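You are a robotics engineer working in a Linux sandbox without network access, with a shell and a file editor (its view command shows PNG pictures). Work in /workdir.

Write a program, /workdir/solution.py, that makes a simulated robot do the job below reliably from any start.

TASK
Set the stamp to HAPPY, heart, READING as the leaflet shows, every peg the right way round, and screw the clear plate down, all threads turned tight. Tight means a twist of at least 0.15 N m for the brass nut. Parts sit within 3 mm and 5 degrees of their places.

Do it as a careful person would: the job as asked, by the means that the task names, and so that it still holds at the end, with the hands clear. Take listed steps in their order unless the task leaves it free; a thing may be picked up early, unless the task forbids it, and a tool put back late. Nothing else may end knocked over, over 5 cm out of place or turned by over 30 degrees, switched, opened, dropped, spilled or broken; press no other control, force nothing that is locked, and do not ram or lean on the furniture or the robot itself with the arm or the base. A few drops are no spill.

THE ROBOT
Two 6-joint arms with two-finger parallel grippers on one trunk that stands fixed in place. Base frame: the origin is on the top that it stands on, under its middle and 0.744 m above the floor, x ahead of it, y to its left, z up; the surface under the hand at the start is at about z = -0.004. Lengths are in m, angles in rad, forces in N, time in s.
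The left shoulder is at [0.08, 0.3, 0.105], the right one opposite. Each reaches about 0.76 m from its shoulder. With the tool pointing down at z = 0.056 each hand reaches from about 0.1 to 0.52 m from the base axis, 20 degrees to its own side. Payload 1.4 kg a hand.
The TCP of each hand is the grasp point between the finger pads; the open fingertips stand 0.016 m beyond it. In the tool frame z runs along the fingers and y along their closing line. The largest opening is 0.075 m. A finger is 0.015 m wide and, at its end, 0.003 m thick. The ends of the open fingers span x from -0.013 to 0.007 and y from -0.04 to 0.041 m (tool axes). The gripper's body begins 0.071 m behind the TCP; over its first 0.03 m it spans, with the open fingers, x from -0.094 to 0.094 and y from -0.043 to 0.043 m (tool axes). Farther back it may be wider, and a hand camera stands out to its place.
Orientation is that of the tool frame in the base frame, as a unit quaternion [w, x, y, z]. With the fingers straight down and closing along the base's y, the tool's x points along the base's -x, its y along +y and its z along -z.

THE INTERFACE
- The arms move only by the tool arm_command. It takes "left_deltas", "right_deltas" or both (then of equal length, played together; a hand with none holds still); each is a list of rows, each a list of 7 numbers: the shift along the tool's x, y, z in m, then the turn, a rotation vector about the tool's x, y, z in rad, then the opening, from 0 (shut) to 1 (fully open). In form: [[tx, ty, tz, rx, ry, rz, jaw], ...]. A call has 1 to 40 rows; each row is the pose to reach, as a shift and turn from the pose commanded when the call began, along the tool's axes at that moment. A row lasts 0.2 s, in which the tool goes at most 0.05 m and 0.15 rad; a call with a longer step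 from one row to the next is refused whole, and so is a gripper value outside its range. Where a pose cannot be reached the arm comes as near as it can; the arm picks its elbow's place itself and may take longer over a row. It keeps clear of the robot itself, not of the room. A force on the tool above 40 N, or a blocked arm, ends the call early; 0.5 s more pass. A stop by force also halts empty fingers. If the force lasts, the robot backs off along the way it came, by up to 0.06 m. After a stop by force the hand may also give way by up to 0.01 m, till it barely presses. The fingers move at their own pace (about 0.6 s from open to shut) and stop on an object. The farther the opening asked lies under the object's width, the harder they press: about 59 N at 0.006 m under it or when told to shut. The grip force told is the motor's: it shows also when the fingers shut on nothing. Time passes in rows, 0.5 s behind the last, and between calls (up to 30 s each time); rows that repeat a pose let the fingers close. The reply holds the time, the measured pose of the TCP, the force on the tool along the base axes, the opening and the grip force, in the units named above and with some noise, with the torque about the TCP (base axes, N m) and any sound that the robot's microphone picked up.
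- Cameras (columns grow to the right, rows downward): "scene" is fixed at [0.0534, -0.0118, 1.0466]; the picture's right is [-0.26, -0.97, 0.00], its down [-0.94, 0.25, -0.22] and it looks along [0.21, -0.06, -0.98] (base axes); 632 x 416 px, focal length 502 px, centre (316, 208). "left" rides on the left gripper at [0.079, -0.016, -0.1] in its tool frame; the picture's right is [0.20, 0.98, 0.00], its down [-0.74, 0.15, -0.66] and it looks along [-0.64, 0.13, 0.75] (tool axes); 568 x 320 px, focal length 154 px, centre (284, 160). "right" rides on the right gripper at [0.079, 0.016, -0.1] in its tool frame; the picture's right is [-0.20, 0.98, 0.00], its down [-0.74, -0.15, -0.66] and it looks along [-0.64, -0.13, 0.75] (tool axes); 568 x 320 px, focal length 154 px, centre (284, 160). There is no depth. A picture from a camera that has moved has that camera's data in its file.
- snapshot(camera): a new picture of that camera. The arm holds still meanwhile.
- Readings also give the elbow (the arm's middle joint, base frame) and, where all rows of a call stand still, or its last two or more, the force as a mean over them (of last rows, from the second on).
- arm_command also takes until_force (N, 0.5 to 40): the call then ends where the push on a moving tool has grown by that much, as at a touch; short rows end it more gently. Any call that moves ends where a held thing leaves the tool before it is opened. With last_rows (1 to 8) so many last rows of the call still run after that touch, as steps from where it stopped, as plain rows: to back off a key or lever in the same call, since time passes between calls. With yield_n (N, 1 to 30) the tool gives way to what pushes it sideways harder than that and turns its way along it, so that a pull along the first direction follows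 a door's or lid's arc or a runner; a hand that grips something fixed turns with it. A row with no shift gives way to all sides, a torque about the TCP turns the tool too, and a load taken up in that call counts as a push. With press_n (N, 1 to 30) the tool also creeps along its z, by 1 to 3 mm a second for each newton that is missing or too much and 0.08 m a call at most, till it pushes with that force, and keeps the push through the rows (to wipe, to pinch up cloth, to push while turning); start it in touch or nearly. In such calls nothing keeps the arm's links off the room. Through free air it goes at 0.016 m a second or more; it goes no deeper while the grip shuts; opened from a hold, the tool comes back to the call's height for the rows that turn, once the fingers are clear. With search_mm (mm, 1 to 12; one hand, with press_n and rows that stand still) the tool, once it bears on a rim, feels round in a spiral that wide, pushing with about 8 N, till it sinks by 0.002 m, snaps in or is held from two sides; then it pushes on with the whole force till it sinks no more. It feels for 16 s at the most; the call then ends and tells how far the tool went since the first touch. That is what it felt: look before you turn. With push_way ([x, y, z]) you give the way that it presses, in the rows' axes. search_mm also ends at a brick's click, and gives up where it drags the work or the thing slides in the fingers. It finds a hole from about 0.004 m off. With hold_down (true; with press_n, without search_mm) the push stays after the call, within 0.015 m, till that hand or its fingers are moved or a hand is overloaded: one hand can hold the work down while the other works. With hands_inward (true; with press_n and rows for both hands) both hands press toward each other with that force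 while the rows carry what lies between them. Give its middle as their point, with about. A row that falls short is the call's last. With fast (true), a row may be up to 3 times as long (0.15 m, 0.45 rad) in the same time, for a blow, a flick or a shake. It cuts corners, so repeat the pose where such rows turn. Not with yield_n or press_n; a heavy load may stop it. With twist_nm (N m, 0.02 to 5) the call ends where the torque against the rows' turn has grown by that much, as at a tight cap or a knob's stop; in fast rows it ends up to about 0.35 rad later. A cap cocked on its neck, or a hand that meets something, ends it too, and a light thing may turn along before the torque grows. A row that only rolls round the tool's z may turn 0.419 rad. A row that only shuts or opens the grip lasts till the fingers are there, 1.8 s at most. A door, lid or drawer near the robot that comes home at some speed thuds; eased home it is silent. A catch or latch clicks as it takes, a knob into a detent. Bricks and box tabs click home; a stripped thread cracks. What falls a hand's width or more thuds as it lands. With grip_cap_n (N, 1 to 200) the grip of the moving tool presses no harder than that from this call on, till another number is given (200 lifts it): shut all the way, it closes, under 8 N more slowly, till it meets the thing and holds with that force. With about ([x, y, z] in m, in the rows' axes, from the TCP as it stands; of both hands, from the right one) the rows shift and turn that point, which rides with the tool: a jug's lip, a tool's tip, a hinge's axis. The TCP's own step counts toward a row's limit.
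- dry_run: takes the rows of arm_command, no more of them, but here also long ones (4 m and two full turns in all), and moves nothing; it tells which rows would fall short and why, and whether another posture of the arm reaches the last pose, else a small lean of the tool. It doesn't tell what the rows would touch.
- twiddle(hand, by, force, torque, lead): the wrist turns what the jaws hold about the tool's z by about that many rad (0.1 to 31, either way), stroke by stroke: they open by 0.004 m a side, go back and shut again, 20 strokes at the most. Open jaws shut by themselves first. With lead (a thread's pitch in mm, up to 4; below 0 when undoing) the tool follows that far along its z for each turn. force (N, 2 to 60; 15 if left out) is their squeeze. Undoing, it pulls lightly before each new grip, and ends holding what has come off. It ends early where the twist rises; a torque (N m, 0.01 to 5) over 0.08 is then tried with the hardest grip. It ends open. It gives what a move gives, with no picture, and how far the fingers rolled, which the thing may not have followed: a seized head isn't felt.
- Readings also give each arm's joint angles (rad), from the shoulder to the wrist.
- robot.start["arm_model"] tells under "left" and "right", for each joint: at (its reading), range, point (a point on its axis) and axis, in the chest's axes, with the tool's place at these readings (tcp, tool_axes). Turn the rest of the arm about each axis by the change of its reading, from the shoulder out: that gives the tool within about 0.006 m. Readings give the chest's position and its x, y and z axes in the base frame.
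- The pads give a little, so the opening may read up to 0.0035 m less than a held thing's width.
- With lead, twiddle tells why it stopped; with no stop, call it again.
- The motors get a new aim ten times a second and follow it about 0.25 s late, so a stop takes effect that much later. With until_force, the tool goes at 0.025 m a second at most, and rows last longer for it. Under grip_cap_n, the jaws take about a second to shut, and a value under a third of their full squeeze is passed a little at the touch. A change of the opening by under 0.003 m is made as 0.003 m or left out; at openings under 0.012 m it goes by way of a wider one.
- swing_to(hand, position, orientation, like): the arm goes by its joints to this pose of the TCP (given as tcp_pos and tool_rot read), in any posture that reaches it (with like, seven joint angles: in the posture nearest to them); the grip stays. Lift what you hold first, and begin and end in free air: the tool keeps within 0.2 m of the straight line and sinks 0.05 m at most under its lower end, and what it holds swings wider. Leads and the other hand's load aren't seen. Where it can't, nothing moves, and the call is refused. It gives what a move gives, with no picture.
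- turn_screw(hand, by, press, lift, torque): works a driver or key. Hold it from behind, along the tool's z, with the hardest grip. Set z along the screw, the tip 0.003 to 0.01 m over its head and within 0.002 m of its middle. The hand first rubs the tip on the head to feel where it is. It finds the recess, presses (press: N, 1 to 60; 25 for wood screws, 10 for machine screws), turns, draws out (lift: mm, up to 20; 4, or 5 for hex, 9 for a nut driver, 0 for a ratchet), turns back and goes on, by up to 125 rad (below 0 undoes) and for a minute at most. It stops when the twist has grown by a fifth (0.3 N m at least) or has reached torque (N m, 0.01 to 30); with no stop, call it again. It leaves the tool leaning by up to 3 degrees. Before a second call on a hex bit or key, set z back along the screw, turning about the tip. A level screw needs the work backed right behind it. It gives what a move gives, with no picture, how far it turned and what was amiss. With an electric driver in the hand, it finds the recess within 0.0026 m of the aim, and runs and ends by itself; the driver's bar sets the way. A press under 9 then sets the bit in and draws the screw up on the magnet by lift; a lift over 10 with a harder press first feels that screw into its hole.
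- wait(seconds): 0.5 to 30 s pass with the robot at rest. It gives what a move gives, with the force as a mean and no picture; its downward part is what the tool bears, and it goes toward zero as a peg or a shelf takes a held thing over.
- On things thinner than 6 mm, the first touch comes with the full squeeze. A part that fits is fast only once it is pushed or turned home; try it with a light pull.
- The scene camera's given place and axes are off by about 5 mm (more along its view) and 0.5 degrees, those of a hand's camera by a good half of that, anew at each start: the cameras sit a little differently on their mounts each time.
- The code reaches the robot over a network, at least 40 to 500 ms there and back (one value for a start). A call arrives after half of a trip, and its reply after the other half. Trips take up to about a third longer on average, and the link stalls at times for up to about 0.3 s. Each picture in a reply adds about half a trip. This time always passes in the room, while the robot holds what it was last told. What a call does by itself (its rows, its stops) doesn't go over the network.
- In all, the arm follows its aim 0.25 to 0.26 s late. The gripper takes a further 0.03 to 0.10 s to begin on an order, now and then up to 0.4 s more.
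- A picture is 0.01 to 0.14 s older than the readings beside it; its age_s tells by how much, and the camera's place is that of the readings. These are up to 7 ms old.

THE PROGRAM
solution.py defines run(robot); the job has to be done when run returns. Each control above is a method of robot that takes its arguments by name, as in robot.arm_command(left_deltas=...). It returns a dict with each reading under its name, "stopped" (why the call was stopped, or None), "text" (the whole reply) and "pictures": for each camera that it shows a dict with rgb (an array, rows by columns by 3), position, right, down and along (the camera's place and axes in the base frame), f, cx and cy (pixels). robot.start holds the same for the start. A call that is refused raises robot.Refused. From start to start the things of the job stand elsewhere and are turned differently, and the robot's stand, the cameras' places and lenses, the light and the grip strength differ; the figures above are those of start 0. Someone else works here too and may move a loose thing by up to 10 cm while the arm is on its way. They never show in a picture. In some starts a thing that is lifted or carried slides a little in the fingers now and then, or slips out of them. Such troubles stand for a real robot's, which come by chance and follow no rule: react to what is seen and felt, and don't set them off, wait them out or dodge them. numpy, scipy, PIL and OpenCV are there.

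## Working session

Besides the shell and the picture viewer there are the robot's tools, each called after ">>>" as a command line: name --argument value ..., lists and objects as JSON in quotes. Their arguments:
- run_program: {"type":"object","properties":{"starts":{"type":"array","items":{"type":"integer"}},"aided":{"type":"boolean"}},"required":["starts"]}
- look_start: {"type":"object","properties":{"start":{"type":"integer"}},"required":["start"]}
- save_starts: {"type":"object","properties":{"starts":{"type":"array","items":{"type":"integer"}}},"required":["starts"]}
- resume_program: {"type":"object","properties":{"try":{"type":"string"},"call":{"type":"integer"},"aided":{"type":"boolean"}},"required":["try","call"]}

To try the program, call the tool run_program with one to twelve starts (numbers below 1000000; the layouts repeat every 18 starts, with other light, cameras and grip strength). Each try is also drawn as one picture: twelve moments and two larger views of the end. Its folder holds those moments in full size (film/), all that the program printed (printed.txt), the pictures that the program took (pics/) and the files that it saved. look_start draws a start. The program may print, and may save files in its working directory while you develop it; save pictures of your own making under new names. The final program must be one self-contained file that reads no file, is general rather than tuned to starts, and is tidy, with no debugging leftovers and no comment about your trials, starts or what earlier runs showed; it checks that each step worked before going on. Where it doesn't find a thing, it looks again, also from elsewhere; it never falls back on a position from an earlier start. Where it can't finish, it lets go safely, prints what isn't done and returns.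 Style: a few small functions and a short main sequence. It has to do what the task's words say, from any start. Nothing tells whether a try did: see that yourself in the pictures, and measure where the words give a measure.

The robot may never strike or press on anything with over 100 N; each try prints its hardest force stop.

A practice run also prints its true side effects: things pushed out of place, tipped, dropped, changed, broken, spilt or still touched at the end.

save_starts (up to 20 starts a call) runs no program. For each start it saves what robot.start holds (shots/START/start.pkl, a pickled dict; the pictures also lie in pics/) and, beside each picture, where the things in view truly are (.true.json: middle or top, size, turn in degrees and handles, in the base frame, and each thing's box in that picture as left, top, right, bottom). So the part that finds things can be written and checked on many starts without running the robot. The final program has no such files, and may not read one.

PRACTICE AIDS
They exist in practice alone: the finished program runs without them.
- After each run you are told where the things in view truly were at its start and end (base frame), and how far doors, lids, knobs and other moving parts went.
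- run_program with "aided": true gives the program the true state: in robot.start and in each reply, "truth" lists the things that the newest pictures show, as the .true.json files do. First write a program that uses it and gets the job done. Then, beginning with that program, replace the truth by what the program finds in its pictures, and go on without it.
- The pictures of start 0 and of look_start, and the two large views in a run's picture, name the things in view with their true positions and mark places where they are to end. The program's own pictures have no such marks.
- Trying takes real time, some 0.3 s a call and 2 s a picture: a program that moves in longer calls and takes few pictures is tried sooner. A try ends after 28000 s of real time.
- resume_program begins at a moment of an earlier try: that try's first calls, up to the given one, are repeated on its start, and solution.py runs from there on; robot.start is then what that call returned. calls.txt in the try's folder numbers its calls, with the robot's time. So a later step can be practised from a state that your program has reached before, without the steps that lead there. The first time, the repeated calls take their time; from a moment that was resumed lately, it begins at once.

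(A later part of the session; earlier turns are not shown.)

```bash
cd /workdir && cat src/10_arm.py src/20_view.py
```

```text
# ---------------------------------------------------------------- the arms

JOINT_AXES = np.eye(3)[[2, 1, 1, 1, 0, 2]]
FULL_OPENING = 0.075
FRICTION = np.array([5, 12, 10, 10, 9.5, 7.5]) * 1e-3
# Rows: the base's pose, joint zeros, sag under weight, backlash, the camera's mount.
USUAL_ERRORS = np.array([[0, 0, 0.004, 0, -0.01, 0], [0] * 6, [0, -0.02, 0.02, -0.12, -0.13, 0],
                         [-0.0026, -0.0009, -0.0003, -0.0014, -0.0014, -0.0007], [0] * 6])
ERROR_SPREAD = np.array([[0.01, 0.005, 0.01, 0.005, 0.01, 1e-5], [0.015] * 3 + [0.06] * 3, [0.05] * 6,
                         [0.001] * 6, [0.004] * 3 + [0.005] * 3])


class Arm:
    """One arm with its hand: kinematics, calibration and moves in the table's frame."""

    def __init__(self, robot, side):
        self.robot, self.side, self.outward = robot, side, 1 if side == "left" else -1
        model, chest = robot.start["arm_model"][side], np.array(robot.start["chest position"])
        point, axis, at, span = (np.delete(model[key], 2, 0) for key in ("point", "axis", "at", "range"))
        base = np.r_[point[0, :2], point[1, 2]]
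        wrist = point[4] + axis[4] * (axis[4] @ (point[5] - point[4]))
        self.links = norm(np.diff([base, *point[1:4], wrist], axis=0), axis=1)
        self.tip = np.dot(model["tool_axes"], model["tcp"] - wrist)
        self.base = pose(base + chest)
        tool = frame(model["tool_axes"], model["tcp"] + chest)
        self.mount = inv(tool) @ camera_pose(robot.start["pictures"][side])
        self.motors = self.order = self.ik(inv(self.base) @ tool)
        sense = np.sign([a @ F[:3, :3] @ b for a, F, b in zip(axis, self.frames(self.motors), JOINT_AXES)])
        self.low, self.high = np.sort(sense * (span.T - at), 0) + self.motors
        self.errors = USUAL_ERRORS.copy()
        self.way, self.droop, self.opening = np.zeros(6), np.zeros(6), FULL_OPENING
        self.reply, self.held, self.in_step = robot.start, None, False

    def frames(self, q):
        """The frames of the six joints and of the tool, from the arm's base."""
        steps = np.zeros((6, 3))
        steps[[1, 2, 3, 4], [0, 2, 2, 2]] = self.links
        joints = pose(steps, np.asarray(q)[..., None] * JOINT_AXES)
        frames = [joints[..., 0, :, :]]
        for i in range(1, 6):
            frames.append(frames[-1] @ joints[..., i, :, :])
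        return frames + [frames[-1] @ pose(self.tip)]

    def ik(self, T):
        offset, upper, fore, drop = self.links
        x, y, z = np.moveaxis(T[..., :3, 3] - T[..., :3, :3] @ self.tip, -1, 0)
        swivel = np.arctan2(y, x)
        R = turned("z", -swivel) @ T
        pitch = np.arctan2(R[..., 0, 2], R[..., 2, 2]) % (2 * np.pi)
        x, z = np.hypot(x, y) - offset - drop * np.sin(pitch), z - drop * np.cos(pitch)
        with np.errstate(invalid="ignore"):
            elbow = np.arccos((x * x + z * z - upper ** 2 - fore ** 2) / (2 * upper * fore))
            swing = np.arcsin(-R[..., 1, 2])
        shoulder = np.arctan2(x, z) - np.arctan2(fore * np.sin(elbow), upper + fore * np.cos(elbow))
        roll = np.arctan2(R[..., 1, 0], R[..., 1, 1])
        return np.stack([swivel, shoulder, elbow, pitch - shoulder - elbow, swing, roll], -1)

    def bend(self, q, errors):
        """How far the links stand from the angles that the motors tell."""
        *joints, tool = self.frames(q)
        weight = tool[..., :3, 3] - 0.1 * tool[..., :3, 2]
        lever = [np.cross(F[..., :3, :3] @ a, weight - F[..., :3, 3])[..., 2] for F, a in zip(joints, JOINT_AXES)]
        return errors[..., 1, :] + errors[..., 2, :] * np.stack(lever, -1)

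    def tool_at(self, q, errors=None):
        errors = self.errors if errors is None else errors
        foot = self.base @ pose(errors[..., 0, :3], errors[..., 0, 3:])
        return foot @ self.frames(q + self.bend(q, errors))[-1]

    def joints_for(self, T):
        q = self.ik(inv(self.base @ pose(self.errors[0, :3], self.errors[0, 3:])) @ T)
        return q - self.bend(q - self.bend(q, self.errors), self.errors)

    def slack(self, q):
        """How far a posture stays from the joints' limits and from a stretched elbow."""
        low = self.low + [0, 0, 0.45, 0, 0, 0]
        return np.nan_to_num(np.minimum(q - low, self.high - q).min(-1), nan=-1)

    @property
    def q(self):
        return self.motors + self.errors[3] * self.way

    @property
    def tool(self):
        return self.tool_at(self.q)

    @property
    def width(self):
        return self.reply[self.side + "_grip_width"]

    def note(self, told):
        motors = self.ik(inv(self.base) @ told)
        self.way = np.clip(self.way + (motors - self.motors) / np.maximum(-self.errors[3], 0.002), -1, 1)
        self.motors = motors

    def call(self, control, **arguments):
        try:
            self.reply = getattr(self.robot, control)(**arguments)
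        except self.robot.Refused as refusal:
            raise Trouble(f"the {self.side} arm refused a move: {refusal}")
        w, *xyz = self.reply[self.side + "_tool_rot"]
        self.note(pose(self.reply[self.side + "_tcp_pos"], Rotation.from_quat([*xyz, w]).as_rotvec()))
        if self.reply["stopped"]:
            self.order, self.in_step = self.motors, False
        return self.reply

    def get_in_step(self):
        """Makes the commanded pose known, since rows count from it."""
        if not self.in_step:
            self.order = np.clip(self.motors, self.low + 0.03, self.high - 0.03)
            T = self.base @ self.frames(self.order)[-1]
            *xyz, w = Rotation.from_matrix(T[:3, :3]).as_quat().tolist()
            reply = self.call("swing_to", hand=self.side, position=T[:3, 3].tolist(), orientation=[w, *xyz])
            self.in_step = not reply["stopped"]

    def send(self, orders, **options):
        """Plays joint orders as rows; tells why the arm stopped early, if it did."""
        for part in np.array_split(orders, -(-len(orders) // 20)):
            D = inv(self.frames(self.order)[-1]) @ self.frames(part)[-1]
            rows = np.c_[D[:, :3, 3], turn_of(D), [self.opening / FULL_OPENING] * len(D)]
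            self.order = part[-1]
            stopped = self.call("arm_command", **{self.side + "_deltas": rows.tolist()}, **options)["stopped"]
            if stopped:
                return stopped

    def follow(self, path, pace=0.04):
        """Moves through joint postures, leading each joint by what its friction holds back."""
        if (self.slack(np.array(path)) < 0).any():
            raise Trouble(f"a pose is out of the {self.side} arm's reach")
        here, orders = self.q, [self.order]
        lead = np.clip(self.order - here - self.droop, -FRICTION + self.errors[3], FRICTION - self.errors[3])
        for goal in path:
            moves = abs(goal - here) > 4e-4
            lead = np.where(moves, np.sign(goal - here) * (FRICTION - self.errors[3]), lead)
            here = np.where(moves, goal, here)
            order = np.clip(here + lead + self.droop, self.low + 0.005, self.high - 0.005)
            way = self.frames(np.linspace(orders[-1], order, 9))[-1][:, :3, 3]
            rows = max(8 * norm(np.diff(way, axis=0), axis=1).max() / pace, self.sweep(order - orders[-1]) / 0.14)
            orders += list(np.linspace(orders[-1], order, int(rows) + 2)[1:])
        stopped = self.send(orders[1:] + orders[-1:])
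        if stopped:
            raise Trouble(f"the {self.side} arm was stopped: {stopped}")

    @staticmethod
    def sweep(step):
        """A bound on how far the tool turns in a step of the joints."""
        return abs(step[0]) + np.hypot(step[4], abs(step[1:4].sum()) + abs(step[5]))

    def line_to(self, T):
        distance, angle = gap(self.tool, T)
        return self.joints_for(between(self.tool, T, int(max(distance / 0.012, angle / 0.12)) + 1))

    def look(self):
        picture = self.robot.snapshot(camera=self.side)["pictures"][self.side]
        self.note(camera_pose(picture) @ inv(self.mount))
        return View(self, picture)

    def posture(self, swivel, reach, height, pitch=0, swing=0, roll=0):
        """Joints for a wrist at this reach and height, swivelled toward the arm's own side."""
        wrist = turned("z", swivel * self.outward) @ shifted("x", reach) @ shifted("z", height)
        return self.ik(wrist @ turned("y", np.pi - pitch) @ turned("x", swing) @ turned("z", roll) @ pose(self.tip))

    @cached_property
    def parked(self):
        return self.posture(0.9, 0.28, 0.2, 0.15)

    @cached_property
    def lookouts(self):
        """Varied postures that keep the hand well above the table and off the camera's pole."""
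        spans = [(-1.35, 0.9), (0.18, 0.47), (0.13, 0.2), (-0.15, 0.6), (-0.6, 0.6), (-1.9, 1.9)]
        q = self.posture(*np.random.default_rng(0).uniform(*np.transpose(spans), (5000, 6)).T)
        q = q[self.slack(q) > 0.06]
        x, y, z = apply(self.tool_at(q), np.vstack(hand_parts(FULL_OPENING))).T
        return q[((z > 0.1) & (x < 0.42 + 0.4 * z) & (np.hypot(x, y) > 0.08) & (x > 0)).all(0)]

    def views_of(self, targets, count):
        """The lookouts that together see these points best from all sides, in a short order."""
        cameras = self.tool_at(self.lookouts) @ self.mount
        x, y, z = np.moveaxis(apply(inv(cameras), targets), -1, 0)
        ray = cameras[:, None, :3, 3] - targets
        worth = (abs(x) < 1.6 * z) * (y > -0.9 * z) * (y < -0.3 * z) * ray[..., 2] / norm(ray, axis=-1) ** 4
        side = np.arctan2(ray[..., 1], ray[..., 0]) // (np.pi / 2) % 4
        worth = worth[..., None] * (0.05 + (side[..., None] == np.arange(4)))
        chosen = []
        for _ in range(count):
            gain = np.log(20 + worth[chosen].sum(0) + worth).sum((1, 2))
            gain[chosen] = 0
            chosen.append(gain.argmax())
        tour = [self.q]
        while chosen:
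            chosen.sort(key=lambda i: -norm((self.lookouts[i] - tour[-1]) * [2, 1, 1, 1, 1, 1]))
            tour.append(self.lookouts[chosen.pop()])
        return tour[1:]


def camera_pose(picture):
    return frame([picture["right"], picture["down"], picture["along"]], picture["position"])


# ---------------------------------------------------------------- pictures

class View:
    """A picture from a hand's camera, placed by the arm's calibration."""

    def __init__(self, arm, picture):
        self.arm, self.motors, self.way, self.opening = arm, arm.motors, arm.way, arm.width
        self.rgb = picture["rgb"]
        self.size = np.array(self.rgb.shape[1::-1])
        self.K = np.array([[picture["f"], 0, picture["cx"] - 0.5], [0, picture["f"], picture["cy"] - 0.5], [0, 0, 1]])
        self.slop = np.zeros(6)
        self.place()

    def place(self):
        """Finds the camera's pose, and how it changes with each of the arm's errors."""
        errors = self.arm.errors + 1e-5 * np.eye(31, 30, -1).reshape(-1, 5, 6)
        tools = self.arm.tool_at(self.motors + errors[:, 3] * self.way, errors)
        cameras = tools @ self.arm.mount @ pose(errors[:, 4, :3], errors[:, 4, 3:])
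        self.slopes = np.c_[cameras[1:, :3, 3] - cameras[0, :3, 3], turn_of(cameras[1:] @ inv(cameras[0]))].T / 1e-5
        self.T = nudged(cameras[0], self.slop)
        self.tool = self.T @ inv(cameras[0]) @ tools[0]
        self.__dict__.pop("clear", None)

    def project(self, points):
        spots = apply(inv(self.T), points) @ self.K.T
        return spots[..., :2] / np.maximum(spots[..., 2:], 1e-3)

    def hit(self, pixels, level):
        """Where the rays through these pixels meet a level."""
        rays = np.c_[pixels, np.ones(len(pixels))] @ (self.T[:3, :3] @ inv(self.K)).T
        return self.T[:3, 3] + rays * (level - self.T[2, 3]) / np.minimum(rays[:, 2:], -0.05)

    def plane(self, T, unit):
        """The map from a plane, counted in this unit, into the picture."""
        return (self.K @ (inv(self.T) @ T)[:3])[:, [0, 1, 3]] * [unit, unit, 1]

    def from_above(self, image, corner, cell, count):
        return sample(image, mapped(self.plane(corner, cell), np.mgrid[:count, :count].T))

    def soft(self):
        return cv2.GaussianBlur(np.float32(self.rgb), (0, 0), 0.55)

    @cached_property
    def white(self):
        return self.soft() @ np.float32([0.1, 0.4, 0.5])

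    @cached_property
    def field(self):
        return edge_field(self.soft())

    @cached_property
    def labels(self):
        return upright_labels(self)

    @cached_property
    def clear(self):
        """The pixels that the hand itself doesn't cover."""
        clear = np.pad(np.ones(self.size[::-1] - 4, np.uint8), 2)
        for part in hand_parts(self.opening)[:-1]:
            cv2.fillConvexPoly(clear, cv2.convexHull(np.int32(self.project(apply(self.tool, part)).round())), 0)
        return cv2.erode(clear, np.ones((3, 3))) > 0

    def sees(self, points, things):
        """Which points are in the picture, hidden neither by the hand nor by these things."""
        into, half = blocks_of(things)
        start, half = apply(into, points), half[:, None] - 0.4 * MM
        ray = apply(into, self.T[None, :3, 3]) - start + 1e-12
        enter, leave = np.sort([(-half - start) / ray, (half - start) / ray], 0)
        hidden = (np.maximum(enter.max(-1), 0) < leave.min(-1)).any(0)
        return ~hidden & (sample(np.uint8(self.clear), self.project(points)[None])[0] > 0)


def sample(image, pixels, how=cv2.INTER_LINEAR):
    return cv2.remap(image, np.float32(np.clip(pixels, -9, 9999)), None, how, borderMode=cv2.BORDER_REPLICATE)


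def nudged(T, step, axes=np.eye(3)):
    """A pose shifted, and turned about its own origin, along the given axes."""
    return pose(T[:3, 3] + step[..., :3] @ axes.T, step[..., 3:6] @ axes.T) @ pose(-T[:3, 3]) @ T
```

```bash
cd /workdir && cat src/25_labels.py src/30_fit.py
```

```text
# ---------------------------------------------------------------- reading the pegs' labels

STROKES = {
    "A": [(-14, -37, -5, 37), (14, -37, 5, 37), (-9, -18, 9, -18)],
    "B": [(-11, -37, -11, 37), (-11, 32, 7, 32, 11, 25, 10, 10, 3, 3, -11, 3), (5, 3, 12, -5, 12, -25, 6, -31, -11, -30)],
    "D": [(-11, -37, -11, 37), (-11, 31, 7, 31, 12, 24, 12, -24, 7, -31, -11, -31)],
    "E": [(-8, -37, -8, 37), (-8, 31, 11, 31), (-8, 2, 9, 2), (-8, -30, 11, -30)],
    "G": [(11, 19, 11, 25, 6, 31, -6, 31, -11, 24, -11, -24, -7, -31, 9, -31, 12, -26, 12, -1, 6, -1)],
    "H": [(-12, -37, -12, 37), (12, -37, 12, 37), (-12, 0, 12, 0)],
    "I": [(0, -37, 0, 37)],
    "K": [(-11, -37, -11, 37), (13, 37, -5, -8), (3, 8, 14, -38)],
    "N": [(-12, -37, -12, 37), (12, -37, 12, 37), (-10, 34, 10, -34)],
    "O": [(11, 24, 7, 31, -7, 31, -11, 24, -11, -24, -7, -31, 7, -31, 11, -24, 11, 24)],
    "P": [(-10, -37, -10, 37), (-10, 31, 8, 31, 12, 23, 12, 5, 5, 0, -10, 0)],
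    "R": [(-11, -37, -11, 37), (-11, 31, 8, 31, 12, 22, 10, 8, 0, 3, -11, 3), (6, 2, 11, -7, 11, -37)],
    "S": [(11, 19, 7, 31, -7, 31, -11, 23, -11, 12, 10, -11, 11, -22, 7, -31, -7, -31, -11, -20)],
    "U": [(-11, 37, -11, -23, -7, -31, 7, -31, 11, -23, 11, 37)],
    "Y": [(-13, 39, 0, -9, 13, 39), (0, -5, 0, -37)],
}
NAMES = [*STROKES, "heart"]
SAME_UPSIDE_DOWN = ("H", "I", "N", "O", "S")
TEXEL = 0.025
TEXEL_AT = (np.arange(64) - 31.5) * TEXEL
TEXEL_TO_LABEL = np.array([[TEXEL, 0, TEXEL_AT[0]], [0, TEXEL, TEXEL_AT[0]], [0, 0, 1]])
QUARTER_TURN = np.array([[0, -1, 0], [1, 0, 0], [0, 0, 1]])


def glyph(name):
    """The ink of a label, on a sheet 1.6 labels wide."""
    sheet, unit = np.zeros((512, 512), np.float32), 8 / TEXEL
    if name == "heart":
        t = np.linspace(0, 2 * np.pi, 60)
        line = np.c_[16 * np.sin(t) ** 3, np.cos(np.outer(t, range(5))) @ [2.25, 13, -5, -2, -1]]
        cv2.fillPoly(sheet, [np.int32(256 + 0.0238 * unit * line)], 1)
    else:
        lines = [np.int32(256 + 0.01 * unit * np.reshape(stroke, (-1, 2))) for stroke in STROKES[name]]
        cv2.polylines(sheet, lines, False, 1, int(0.13 * unit))
        sheet[abs(np.arange(512) - 255.5) > 0.372 * unit] = 0
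    return cv2.resize(sheet, (64, 64), interpolation=cv2.INTER_AREA)


def label_surround():
    x, y = np.meshgrid(TEXEL_AT, TEXEL_AT)
    side = np.round(np.arctan2(y, x + 1e-6) / (np.pi / 2)) % 4
    return np.float32(np.dstack([(np.maximum(abs(x), abs(y)) > 0.5) & (side == k) for k in range(4)]))


GLYPHS = {name: glyph(name) for name in NAMES}
GLYPHS["any"] = np.mean([np.rot90(GLYPHS[name], k) for name in NAMES for k in (0, 2)], 0)
TURNED_GLYPHS = [np.dstack([np.rot90(GLYPHS[name], -k) for k in range(4)]) for name in NAMES]
SURROUND = label_surround()


def mapped(H, points):
    spots = np.asarray(points) @ H[:, :2].T + H[:, 2]
    return spots[..., :2] / np.maximum(spots[..., 2:], 1e-3)


def drawn(sheet, H, box):
    """The pixels of a box of the picture, as they look when a sheet is mapped into it."""
    left, top, width, height = box
    M = np.array([[3, 0, 1 - 3 * left], [0, 3, 1 - 3 * top], [0, 0, 1]]) @ H @ TEXEL_TO_LABEL
    fine = cv2.warpPerspective(sheet, M, (3 * width, 3 * height), borderMode=cv2.BORDER_REPLICATE)
    return cv2.GaussianBlur(fine, (0, 0), 2)[1::3, 1::3].reshape(height * width, -1)


def ridge(A, b, weight, stiffness):
    return solve((A.T * weight) @ A + np.diag(stiffness), (A.T * weight) @ b)


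def align_label(view, H, name, rounds=4):
    """Fits a label's map into the picture and tells how badly the glyph misses."""
    for left_to_go in range(rounds, -1, -1):
        corners = mapped(H, SQUARE)
        x0, y0 = np.maximum(corners.min(0) - 3, 0).astype(int)
        x1, y1 = np.minimum(corners.max(0) + 5, view.size).astype(int)
        if not (6 < x1 - x0 < 90 and 6 < y1 - y0 < 90):
            return None
        box, seen = (x0, y0, x1 - x0, y1 - y0), view.white[y0:y1, x0:x1].ravel()
        surround = drawn(SURROUND, H, box)
        face = 1 - surround.sum(1)
        parts = np.c_[face, drawn(GLYPHS[name], H, box), surround]
        near = cv2.dilate(face.reshape(y1 - y0, -1), np.ones((3, 3))) > 0.3
        weight = (near & view.clear[y0:y1, x0:x1]).ravel() * (0.3 + 0.7 * face)
        plain = (parts @ ridge(parts, seen, weight, [1e-3] * 6)).reshape(near.shape)
        parts = np.c_[parts, (plain - cv2.GaussianBlur(plain, (0, 0), 1.2)).ravel()]
        shade = ridge(parts, seen, weight, [1e-3] * 6 + [300])
        model = parts @ shade
        if left_to_go:
            gy, gx = np.reshape(np.gradient(model.reshape(near.shape)), (2, -1))
            middle = corners.mean(0)
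            x, y = np.reshape(np.meshgrid(np.arange(x0, x1), np.arange(y0, y1)), (2, -1)) - middle[:, None]
            weight = weight / (1 + ((seen - model) / (0.25 * abs(shade[0]) + 1)) ** 2)
            slopes = np.c_[gx * x, gx * y, gx, gy * x, gy * y, gy]
            step = 0.85 * ridge(slopes, model - seen, weight, [2e3, 2e3, 30] * 2).reshape(2, 3)
            step[:, 2] -= step[:, :2] @ middle
            H = H + np.vstack([step, [0, 0, 0]]) @ H
    inner = (face > 0.9) & (weight > 0)
    if inner.sum() < 20 or not 0 < shade[0] < -4 * shade[1] or np.sort(shade[2:6])[2] > 0.9 * shade[0]:
        return None
    miss = np.std((seen - model)[inner]) / (np.std(model[inner]) + 1)
    plausible = miss < 0.4 and -shade[1] > 0.5 * shade[0] and np.sort(shade[2:6])[2] < 0.8 * shade[0]
    return SimpleNamespace(view=view, H=H, name=name, miss=miss, box=box, inner=inner, area=face.sum(),
                           good=plausible and face.sum() > 80, ink=model - seen - parts[:, 1] * shade[1])


def read_label(view, H, guess="any"):
    """The glyph that fits best where a label is thought to be, or None."""
    fit = align_label(view, H, guess, 3)
    if not fit:
        return None
    inks = np.hstack([drawn(sheets, fit.H, fit.box) for sheets in TURNED_GLYPHS])[fit.inner]
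    inks -= inks.mean(0)
    ranked = [(NAMES[i // 4], i % 4) for i in np.argsort(-fit.ink[fit.inner] @ inks / (norm(inks, axis=0) + 1e-6))]
    ranked = [(name, k) for name, k in ranked if k < 2 or name not in SAME_UPSIDE_DOWN]
    fits = [align_label(view, fit.H @ np.linalg.matrix_power(QUARTER_TURN, k), name) for name, k in ranked[:4]]
    best = min(filter(None, fits), key=lambda fit: fit.miss, default=None)
    return best if best and best.good else None


@lru_cache
def label_patterns(cell):
    patterns = []
    for name, step in ("any", 15), ("I", 15), ("heart", 30):
        for angle in np.radians(np.arange(12) * step):
            H = np.array([[17 * MM / cell, 0, 8], [0, 17 * MM / cell, 8], [0, 0, 1]]) @ turned("z", angle)[:3, :3]
            sheet = 1 - 0.6 * SURROUND.sum(2) - 0.85 * GLYPHS[name]
            patterns.append((name, angle, drawn(sheet, H, (0, 0, 17, 17)).reshape(17, 17)))
    return patterns


def upright_labels(view, cell=1.4 * MM):
    """Reads all labels that face up in a picture."""
    corner = pose([*view.T[:2, 3] - 186 * cell, LABEL_LEVEL])
    flat = view.from_above(view.white, corner, cell, 372)
    patterns = label_patterns(cell)
    match = np.array([cv2.matchTemplate(flat, pattern, cv2.TM_CCOEFF_NORMED) for *_, pattern in patterns])
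    fits = []
    for y, x in peaks(match.max(0), 0.5, 9):
        name, angle, _ = patterns[match[:, y, x].argmax()]
        T = corner @ pose([(x + 8) * cell, (y + 8) * cell, 0], [0, 0, angle])
        fits.append(read_label(view, view.plane(T, 17 * MM), name))
    return list(filter(None, fits))


def peaks(score, least, apart):
    return np.argwhere((score > least) & (score == cv2.dilate(score, np.ones((apart, apart)))))


# ---------------------------------------------------------------- fitting shapes to pictures

def label_sight(peg, fit):
    """The corners of a read label, as points of the peg tied to pixels."""
    points = np.c_[SQUARE * HEAD, [0] * 4]
    turns = [np.roll(mapped(fit.H, SQUARE), k, 0) for k in range(4)]
    pixels = min(turns, key=lambda corners: norm(corners - fit.view.project(peg.place(points))))
    return fit.view, peg, np.repeat(points, 2, 0), np.repeat(pixels, 2, 0), np.tile(np.eye(2), (4, 1)) / 0.35


def edge_sight(view, thing, others, reach):
    """Points on a thing's edges, each tied to the picture's nearest edge within so many pixels."""
    edges = thing.shape.edges[view.sees(thing.place(thing.shape.edges[:, :3]), [thing, *others])]
    if not len(edges):
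        return None
    pixels = view.project(thing.place(edges[:, :3]))
    along = view.project(thing.place(edges[:, :3] + 1e-4 * edges[:, 3:])) - pixels
    along /= norm(along, axis=1, keepdims=True) + 1e-12
    across, steps, soft = along[:, ::-1] * [1, -1], np.arange(-reach - 1.5, reach + 1.6, 0.5), view.soft()
    comb = pixels[:, None] + steps[:, None] * across[:, None]
    profile = sum(sample(soft, comb + k * along[:, None], cv2.INTER_CUBIC) for k in (-1, 0, 1)) / 3
    rise = norm(profile[:, 2:] - profile[:, :-2], axis=2)
    crest = (rise[:, 1:-1] >= rise[:, 2:]) & (rise[:, 1:-1] > rise[:, :-2])
    best = np.argmax(crest * np.sqrt(rise[:, 1:-1]) * np.exp(-0.5 * (steps[2:-2] / reach) ** 2), 1)
    before, top, after = (rise[np.arange(len(edges)), best + k] for k in range(3))
    offset = steps[best + 2] + 0.25 * np.clip((before - after) / np.minimum(before - 2 * top + after, -1e-6), -1, 1)
    trust = crest.any(1) * top ** 2 / (top ** 2 + 100) / 0.4
    return view, thing, edges[:, :3], pixels + offset[:, None] * across, across * trust[:, None]


def misses(view, thing, points, pixels, across):
    return ((view.project(thing.place(points)) - pixels) * across).sum(1)


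def sight_slopes(view, thing, points, pixels, across):
    """How a sight's misses change with the thing's pose and size, and with the camera's pose."""
    X = thing.place(points)
    seen = apply(inv(view.T), X)
    pull = np.c_[across, -(across * seen[:, :2]).sum(1) / seen[:, 2]] * view.K[0, 0] / seen[:, 2:] @ view.T[:3, :3].T
    arm, axes = X - thing.T[:3, 3], thing.prior.axes
    return (np.c_[pull @ axes, np.cross(arm, pull) @ axes, (arm * pull).sum(1)],
            -np.c_[pull, np.cross(X - view.T[:3, 3], pull)])


def strain(node):
    """How far an unknown stands from what is expected of it, and how far it may."""
    if isinstance(node, Arm):
        return (node.errors - USUAL_ERRORS).ravel(), ERROR_SPREAD.ravel()
    if isinstance(node, View):
        return node.slop, [0.3 * MM] * 3 + [0.001] * 3
    prior = node.prior
    shift, turn = node.T[:3, 3] - prior.T[:3, 3], turn_of(node.T @ inv(prior.T))
    return np.r_[shift @ prior.axes, turn @ prior.axes, np.log(node.size / prior.size)], prior.give


def adjust(sights, tolerances=(2, 1.5, 1.5), calibrate=False):
    """Moves the things, and if asked corrects the arms, until they agree with the sights."""
    sights = list(filter(None, sights))
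    involved = [(thing, view, view.arm) if calibrate else (thing,) for view, thing, *_ in sights]
    nodes = list(dict.fromkeys(node for group in involved for node in group))
    counts = [len(strain(node)[0]) for node in nodes]
    slots = dict(zip(nodes, np.split(np.arange(sum(counts)), np.cumsum(counts, dtype=int))))
    for tolerance in tolerances if sights else ():
        off, give = (np.concatenate(part) for part in zip(*map(strain, nodes)))
        A, b = np.diag(give ** -2), off / give ** 2
        for sight, group in zip(sights, involved):
            miss, (J, camera) = misses(*sight), sight_slopes(*sight)
            J = np.c_[J, camera, camera @ sight[0].slopes] if calibrate else J
            weighted, slot = J.T / (1 + (miss / tolerance) ** 2), np.concatenate([slots[node] for node in group])
            A[np.ix_(slot, slot)] += weighted @ J
            b[slot] += weighted @ miss
        steps = -solve(A, b)
        for node in sorted(nodes, key=lambda node: not isinstance(node, Arm)):
            step = steps[slots[node]]
            if isinstance(node, Arm):
                node.errors += step.reshape(5, 6)
            elif isinstance(node, View):
                node.slop += step
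                node.place()
            else:
                node.T, node.size = nudged(node.T, step, node.prior.axes), node.size * np.exp(step[6])


def label_pose(fit, level=LABEL_LEVEL):
    corners = fit.view.hit(mapped(fit.H, SQUARE), level)
    return pose(corners.mean(0), [0, 0, np.angle((corners[:, :2] @ [1, 1j]) @ (SQUARE @ [1, -1j]))])


def pegs_from(fits, spread):
    """Gathers label readings into pegs; the readings of one peg vote on its name and heading."""
    pegs, sights = [], []
    spots = np.reshape([label_pose(fit)[:3, 3] for fit in fits], (-1, 3))
    names, votes = np.array([fit.name for fit in fits]), np.array([min(fit.area, 300) / fit.miss ** 2 for fit in fits])
    facing = np.exp([1j * heading(label_pose(fit)) * (1 + (fit.name in SAME_UPSIDE_DOWN)) for fit in fits])
    apart = norm(spots - spots[:, None], axis=2)
    alike = (apart < spread) & (names == names[:, None]) & (abs(facing - facing[:, None]) < 0.8)
    while votes.any():
        best = np.argmax((alike @ votes + 0.01 * votes) * (votes > 0))
        group = np.flatnonzero(alike[best] & (votes > 0))
        votes[alike[best] | (apart[best] < 13 * MM)] = 0
        if len(group) > 1:
            pegs.append(Thing(PEG, label_pose(fits[best]), name=fits[best].name))
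            sights += [label_sight(pegs[-1], fits[i]) for i in group]
    return pegs, sights
```

```bash
cd /workdir && cat src/35_search.py src/40_table.py; cat dev/hook.py dev/x0.py dev/env.py dev/rp.py dev/mk.sh; cat dev/x1.py
```

```text
# ---------------------------------------------------------------- searching for shapes

def edge_field(image):
    """Each pixel's edge direction, by its doubled angle; all clear edges count alike."""
    gx, gy = (cv2.Sobel(image, cv2.CV_32F, *order, scale=0.125) for order in ((1, 0), (0, 1)))
    xx, xy, yy = (cv2.transform(a * b, np.ones((1, 3))) for a, b in ((gx, gx), (gx, gy), (gy, gy)))
    return np.dstack([yy - xx, -2 * xy]) / (xx + yy + 40)[..., None]


def doubled(directions):
    x, y = directions[..., 0], directions[..., 1]
    return np.stack([x * x - y * y, 2 * x * y], -1) / (x * x + y * y + 1e-18)[..., None]


class EdgeMap:
    """The edges on which many views agree, at any level over a part of the table."""

    CELL = 1.25 * MM

    def __init__(self, views, low, high):
        self.low, self.size = np.array(low[:2]), np.int32(np.subtract(high, low)[:2] / self.CELL)
        self.layers = []
        spots = (np.mgrid[:440, :440].T - 220) * self.CELL
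        for view in views:
            corner, height = pose([*view.T[:2, 3] + spots[0, 0], 0.02]), view.T[2, 3] - 0.02
            weight = view.from_above(np.uint8(view.clear), corner, self.CELL, 440)
            weight = np.float32(weight * height / (height ** 2 + (spots ** 2).sum(2)) ** 2)[..., None]
            field = edge_field(view.from_above(view.soft(), corner, self.CELL, 440))
            self.layers.append((view.T[:3, 3], np.dstack([field * weight, weight])))

    def at(self, level):
        total = np.zeros((*self.size[::-1], 3), np.float32)
        for eye, layer in self.layers:
            scale = (eye[2] - level) / (eye[2] - 0.02)
            total += cv2.warpAffine(layer, np.c_[scale * np.eye(2), (eye[:2] - self.low) / self.CELL - 220 * scale], self.size)
        return total[..., :2] / (total[..., 2:] + 40)

    def find(self, shape, size, rest, count, half_turns=1):
        """The likeliest poses of a shape that rests as given, at any place and heading."""
        points, along = apply(rest, size * shape.edges[:, :3]), shape.edges[:, 3:] @ rest[:3, :3].T
        top = (points[:, 2] > points[:, 2].max() - 2.5 * MM) & (abs(along[:, 2]) < 0.5)
        points, along, radius = points[top], along[top], norm(points[:, :2], axis=1).max()
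        shrink = 2 if radius > 0.08 else 1
        field = cv2.resize(self.at(points[:, 2].mean()), None, fx=1 / shrink, fy=1 / shrink, interpolation=cv2.INTER_AREA)
        cell = self.CELL * shrink
        rim, angles = int(radius / cell) + 2, np.arange(0, half_turns * np.pi, 1.5 * cell / radius)
        padded = [np.pad(part, rim) for part in cv2.split(field)]
        (rows, columns), best, which = field.shape[:2], np.float32(0), 0
        for angle in angles:
            score, T = np.zeros((rows, columns), np.float32), turned("z", angle)
            for (x, y, _), weights in zip(np.int32(apply(T, points) / cell + rim + 0.5), doubled(apply(T, along))):
                for part, weight in zip(padded, weights):
                    cv2.scaleAdd(part[y:y + rows, x:x + columns], weight / len(points), score, score)
            best, which = np.maximum(score, best), np.where(score > best, angle, which)
        found = sorted(peaks(best, 0.1, 11), key=lambda at: -best[tuple(at)])[:count]
        return [(best[y, x], pose([*(np.array([x, y]) + 0.5) * cell - self.CELL / 2 + self.low, 0], [0, 0, which[y, x]]) @ rest) for y, x in found]


def best_views(thing, views, count=12):
    """The views that show most of a thing from nearest."""
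    points = thing.place(thing.shape.edges[::3, :3])
    worth = [(sample(np.uint8(view.clear), view.project(points)[None]) / norm(points - view.T[:3, 3], axis=1) ** 2).mean()
             for view in views]
    return [views[i] for i in np.argsort(worth)[::-1][:count] if worth[i] > 0.2 * max(worth)]


def agreement(thing, views, others, poses=None, blur=0):
    """How well the pictures' edges follow a thing's visible edges (up to 1), for each of some poses."""
    poses = thing.T[None] if poses is None else poses
    total, count = np.zeros(len(poses)), 0.1 * len(views) * len(thing.shape.edges) + 1
    for view in views:
        edges = thing.shape.edges[view.sees(thing.place(thing.shape.edges[:, :3]), [thing, *others])]
        if len(edges):
            pixels, ahead = (view.project(apply(poses, thing.size * edges[:, :3] + k * edges[:, 3:])) for k in (0, 1e-4))
            field = cv2.GaussianBlur(view.field, (0, 0), blur) if blur > 0.5 else view.field
            total += (sample(field, pixels) * doubled(ahead - pixels)).sum((1, 2))
            count += len(edges)
    return total / count


def search(thing, views, others, rounds=8):
    """Tries many poses round the expected one, in ever narrower spreads, and keeps the best."""
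    dice, prior = np.random.default_rng(0), thing.prior
    steps = dice.normal(size=(600, 6)) * prior.give[:6]
    for left_to_go in range(rounds - 1, -1, -1):
        score = agreement(thing, views, others, nudged(prior.T, steps, prior.axes), 1.5 * left_to_go / rounds)
        best = steps[np.argsort(0.003 * ((steps / prior.give[:6]) ** 2).sum(1) - score)[:25]]
        thing.T = nudged(prior.T, best[0], prior.axes)
        steps = np.vstack([best, dice.choice(best, 175) + 0.5 * best.std(0) * dice.normal(size=(175, 6))])


def refine(thing, views, others, reaches=(2, 1.5, 1.5), sights=()):
    """Fits a thing to the edges near it and tells how well it then agrees with them."""
    for reach in reaches:
        adjust([*sights, *(edge_sight(view, thing, others, reach) for view in views)])
    return agreement(thing, views, others)[0]


# ---------------------------------------------------------------- mapping the table

FLAT = [0.02, 0.02, 0.0007, 0.002, 0.002, 0.1]


def grid(xs, ys, z):
    return np.array(list(product(xs, ys, [z])))


def levelled(T, level):
    return pose([*T[:2, 3], level], [0, 0, heading(T)])


def film(arm, targets, count):
    views = []
    for q in arm.views_of(targets, count):
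        arm.follow([q])
        views.append(arm.look())
    return views


def work_area(views):
    """Points all over the mats and round them, judged by where the two racks' letters are."""
    spots = [[label_pose(fit)[:3, 3] for view in views for fit in view.labels if (fit.name < "L") == first]
             for first in (True, False)]
    if not all(spots):
        return grid(np.linspace(0.1, 0.55, 9), np.linspace(-0.7, 0.7, 25), 0.025)
    left, right = (np.median(side, 0) * [1, 1, 0] for side in spots)
    (x, y, _), half = left - right, norm(left - right) / 2 + 0.2
    return apply(pose((left + right) / 2, [0, 0, np.arctan2(-x, y)]),
                 grid(np.linspace(-0.19, 0.19, 8), np.linspace(-half, half, 17), 0.025))


def calibrate_on_labels(views):
    fits = [fit for view in views for fit in view.labels]
    single = [fit for fit in fits if fit.name not in ("A", "P")]
    for some, spread, tolerances in (single, 0.06, (300, 100, 30)), (fits, 0.02, (30,)), (fits, 0.008, ()):
        pegs, sights = pegs_from(some, spread)
        for peg in pegs:
            peg.expect(peg.T, [0.1, 0.1, 0.004, 0.02, 0.02, 1], growth=0.1)
        adjust(sights, tolerances + (10, 5, 3, 2), calibrate=True)
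    if len(pegs) < 5:
        raise Trouble("too few labels were seen")
    return pegs, sights


def calibrate(views, area):
    """Corrects both arms' errors so that the table is the level 0; gives the holder and the racks."""
    pegs, sights = calibrate_on_labels(views)
    size = np.median([peg.size for peg in pegs])
    edges, fixtures = EdgeMap(views, area.min(0), area.max(0)), []
    for shape, level, count, half_turns in (HOLDER, HOLDER_TOP, 1, 2), (RACK, RACK_TOP, 2, 1):
        for _, T in edges.find(shape, size, shifted("z", LABEL_LEVEL + (level - 0.0485) * size), count, half_turns):
            fixtures.append(Thing(shape, T, size))
            fixtures[-1].expect(levelled(T, level * size), FLAT, growth=0.03)
    for peg in pegs:
        peg.expect(peg.T, [0.1, 0.1, 0.1, 0.02, 0.02, 1], growth=0.1)
    for reach in 3, 2, 1.5:
        outlines = [edge_sight(view, thing, pegs, reach) for thing in fixtures for view in best_views(thing, views, 24)]
        adjust(sights + outlines, (3, 2), calibrate=True)
    return fixtures, pegs




# ---- development wrapper
import pickle as _pickle, traceback as _tb, time as _time
np.set_printoptions(precision=4, suppress=True, linewidth=200)
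class _Tap:
    def __init__(self, robot):
        self._robot, self.Refused, self.start, self.log, self.clock = robot, robot.Refused, robot.start, [], 0
    def __getattr__(self, name):
        def call(**kw):
            try: r = getattr(self._robot, name)(**kw)
            except self.Refused as e:
                self.log.append((name, kw, str(e))); raise
            self.log.append((name, kw, _lean(r))); self.clock = r.get("clock", self.clock); return r
        return call
def _lean(r):
    r = dict(r)
    if r.get("pictures"): r["pictures"] = {c: {k: v for k, v in p.items() if k != "rgb"} for c, p in r["pictures"].items()}
    return r
NOTES = []; KEEP = {}
def note(*a):
    NOTES.append(f"[{len(TAP.log)} {TAP.clock:.0f}s] " + " ".join(str(x) for x in a))
_run = run
def run(robot):
    global TAP
    TAP = _Tap(robot); t0 = _time.process_time()
    try: _run(TAP)
    except Exception: print(_tb.format_exc()[-900:])
    finally:
        note("cpu", round(_time.process_time() - t0))
        _pickle.dump((_lean(robot.start), TAP.log, KEEP), open("log.pkl", "wb")); open("notes.txt", "w").write("\n".join(NOTES) + "\n")
DOWN=turned("y",np.pi)
def survey(robot):
    arms=[Arm(robot,s) for s in ("left","right")]
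    for a in arms: a.get_in_step(); a.follow([a.parked])
    views=[]
    for n in (7,20):
        area=work_area(views)
        for a in arms: views+=film(a,area,n); a.follow([a.parked])
    return
    (holder,*racks),pegs=calibrate(views,area)
    for p in pegs: p.size=holder.size
    return arms,views,holder,racks,pegs,area
def jaw(a,w,**k):
    a.opening=w; a.send([a.order]*2,**k); note('jaw',w,a.width,a.reply[a.side+'_grasp_force'],a.reply['stopped'])
import os; os.environ['OMP_NUM_THREADS']=os.environ['OPENBLAS_NUM_THREADS']='1'
import glob
for _f in sorted(glob.glob('/workdir/src/*.py'))+['/workdir/dev/rp.py']: exec(compile(open(_f).read(),_f,'exec'))
# offline replay helpers: exec after the solution source
import pickle,glob,json,sys,time,os,types
np.set_printoptions(precision=4, suppress=True, linewidth=200)
class End(BaseException): pass
class Replay:
    class Refused(Exception): pass
    def __init__(s,run):
        s.dir=glob.glob(f'/workdir/runs/{run}')[0]
        s.start,s.log,s.keep=pickle.load(open(s.dir+'/log.pkl','rb')); s.i=0; s.stop=10**9
        files=sorted(glob.glob(s.dir+'/pics/*.png'),key=lambda f:int(os.path.basename(f).split('_')[0]))
        s.files={}; k=3
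        for i,(n,kw,r) in enumerate(s.log):
            if n=='snapshot': s.files[i]=files[k]; k+=1
    def __getattr__(s,name):
        def call(**kw):
            if s.i>=min(len(s.log),s.stop): raise End
            n,k,r=s.log[s.i]; assert n==name,(s.i,n,name)
            s.i+=1
            if isinstance(r,str): raise s.Refused(r)
            if n=='snapshot': r=dict(r,pictures={c:dict(p,rgb=np.ascontiguousarray(cv2.imread(s.files[s.i-1])[...,::-1])) for c,p in r['pictures'].items()})
            return r
        return call
def all_views(run,count=10**9):
    """arms and views of a run, without running the program's logic"""
    R=Replay(run); arms={s:Arm(R,s) for s in ('left','right')}; V=[]
    while R.i<len(R.log) and len(V)<count:
        n,kw,r=R.log[R.i]
        side=kw.get('hand') or kw.get('camera') or ('left' if 'left_deltas' in kw else 'right' if 'right_deltas' in kw else None)
        if side not in arms or isinstance(r,str): R.i+=1
        elif n=='snapshot': V.append(arms[side].look()); V[-1].call=R.i
        else: arms[side].call(n)
    return R,list(arms.values()),V
def truth(layout):
    T = {}
    for s in (layout % 18, layout % 18 + 18):
        for f in glob.glob(f'/workdir/shots/{s}/pics/*.true.json'):
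            for t in json.load(open(f))['things']:
                if not any(n == t['name'] and np.linalg.norm(np.array(c) - t['centre']) < 0.004 for n, c in T): T[(t['name'], tuple(t['centre']))] = t
    return list(T.values())
def tile(ims, cols):
    ims = list(ims)
    while len(ims) % cols: ims.append(ims[0] * 0)
    return np.vstack([np.hstack(ims[i:i + cols]) for i in range(0, len(ims), cols)])
def save(name, im):
    im = np.clip(im, 0, 255).astype(np.uint8)
    cv2.imwrite(f'/workdir/v/{name}.png', im[..., ::-1] if im.ndim == 3 else im)
def crop(v,at=None,half=(60,45),s=4,things=(),text='',pts=()):
    c=np.round(v.project(at)) if at is not None and len(at)==3 else np.array(at if at is not None else (284,110))
    o=c-half; M=np.array([[s,0,-s*o[0]],[0,s,-s*o[1]]],float)
    im=cv2.warpAffine(v.rgb,M,(int(2*half[0]*s),int(2*half[1]*s)),flags=cv2.INTER_CUBIC)
    for t in things:
        P=t.place(t.shape.edges[:,:3]); P=P[v.sees(P,things)]
        for u in (v.project(P)-o)*s: cv2.circle(im,tuple(np.int32(np.clip(u,-99,9999).round())),1,(0,255,255),-1)
    for p in pts: cv2.circle(im,tuple(np.int32(np.clip((v.project(p)-o)*s,-99,9999).round())),2,(255,0,255),-1)
    cv2.putText(im,text or str(getattr(v,'call','')),(2,12),0,0.45,(255,255,0),1)
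    return im
#!/bin/bash
# mk.sh [extra files] : build solution.py with the dev hook
cd /workdir; cat src/*.py "$@" dev/hook.py > solution.py; python3 -m py_compile solution.py
def run(robot): survey(robot)
```

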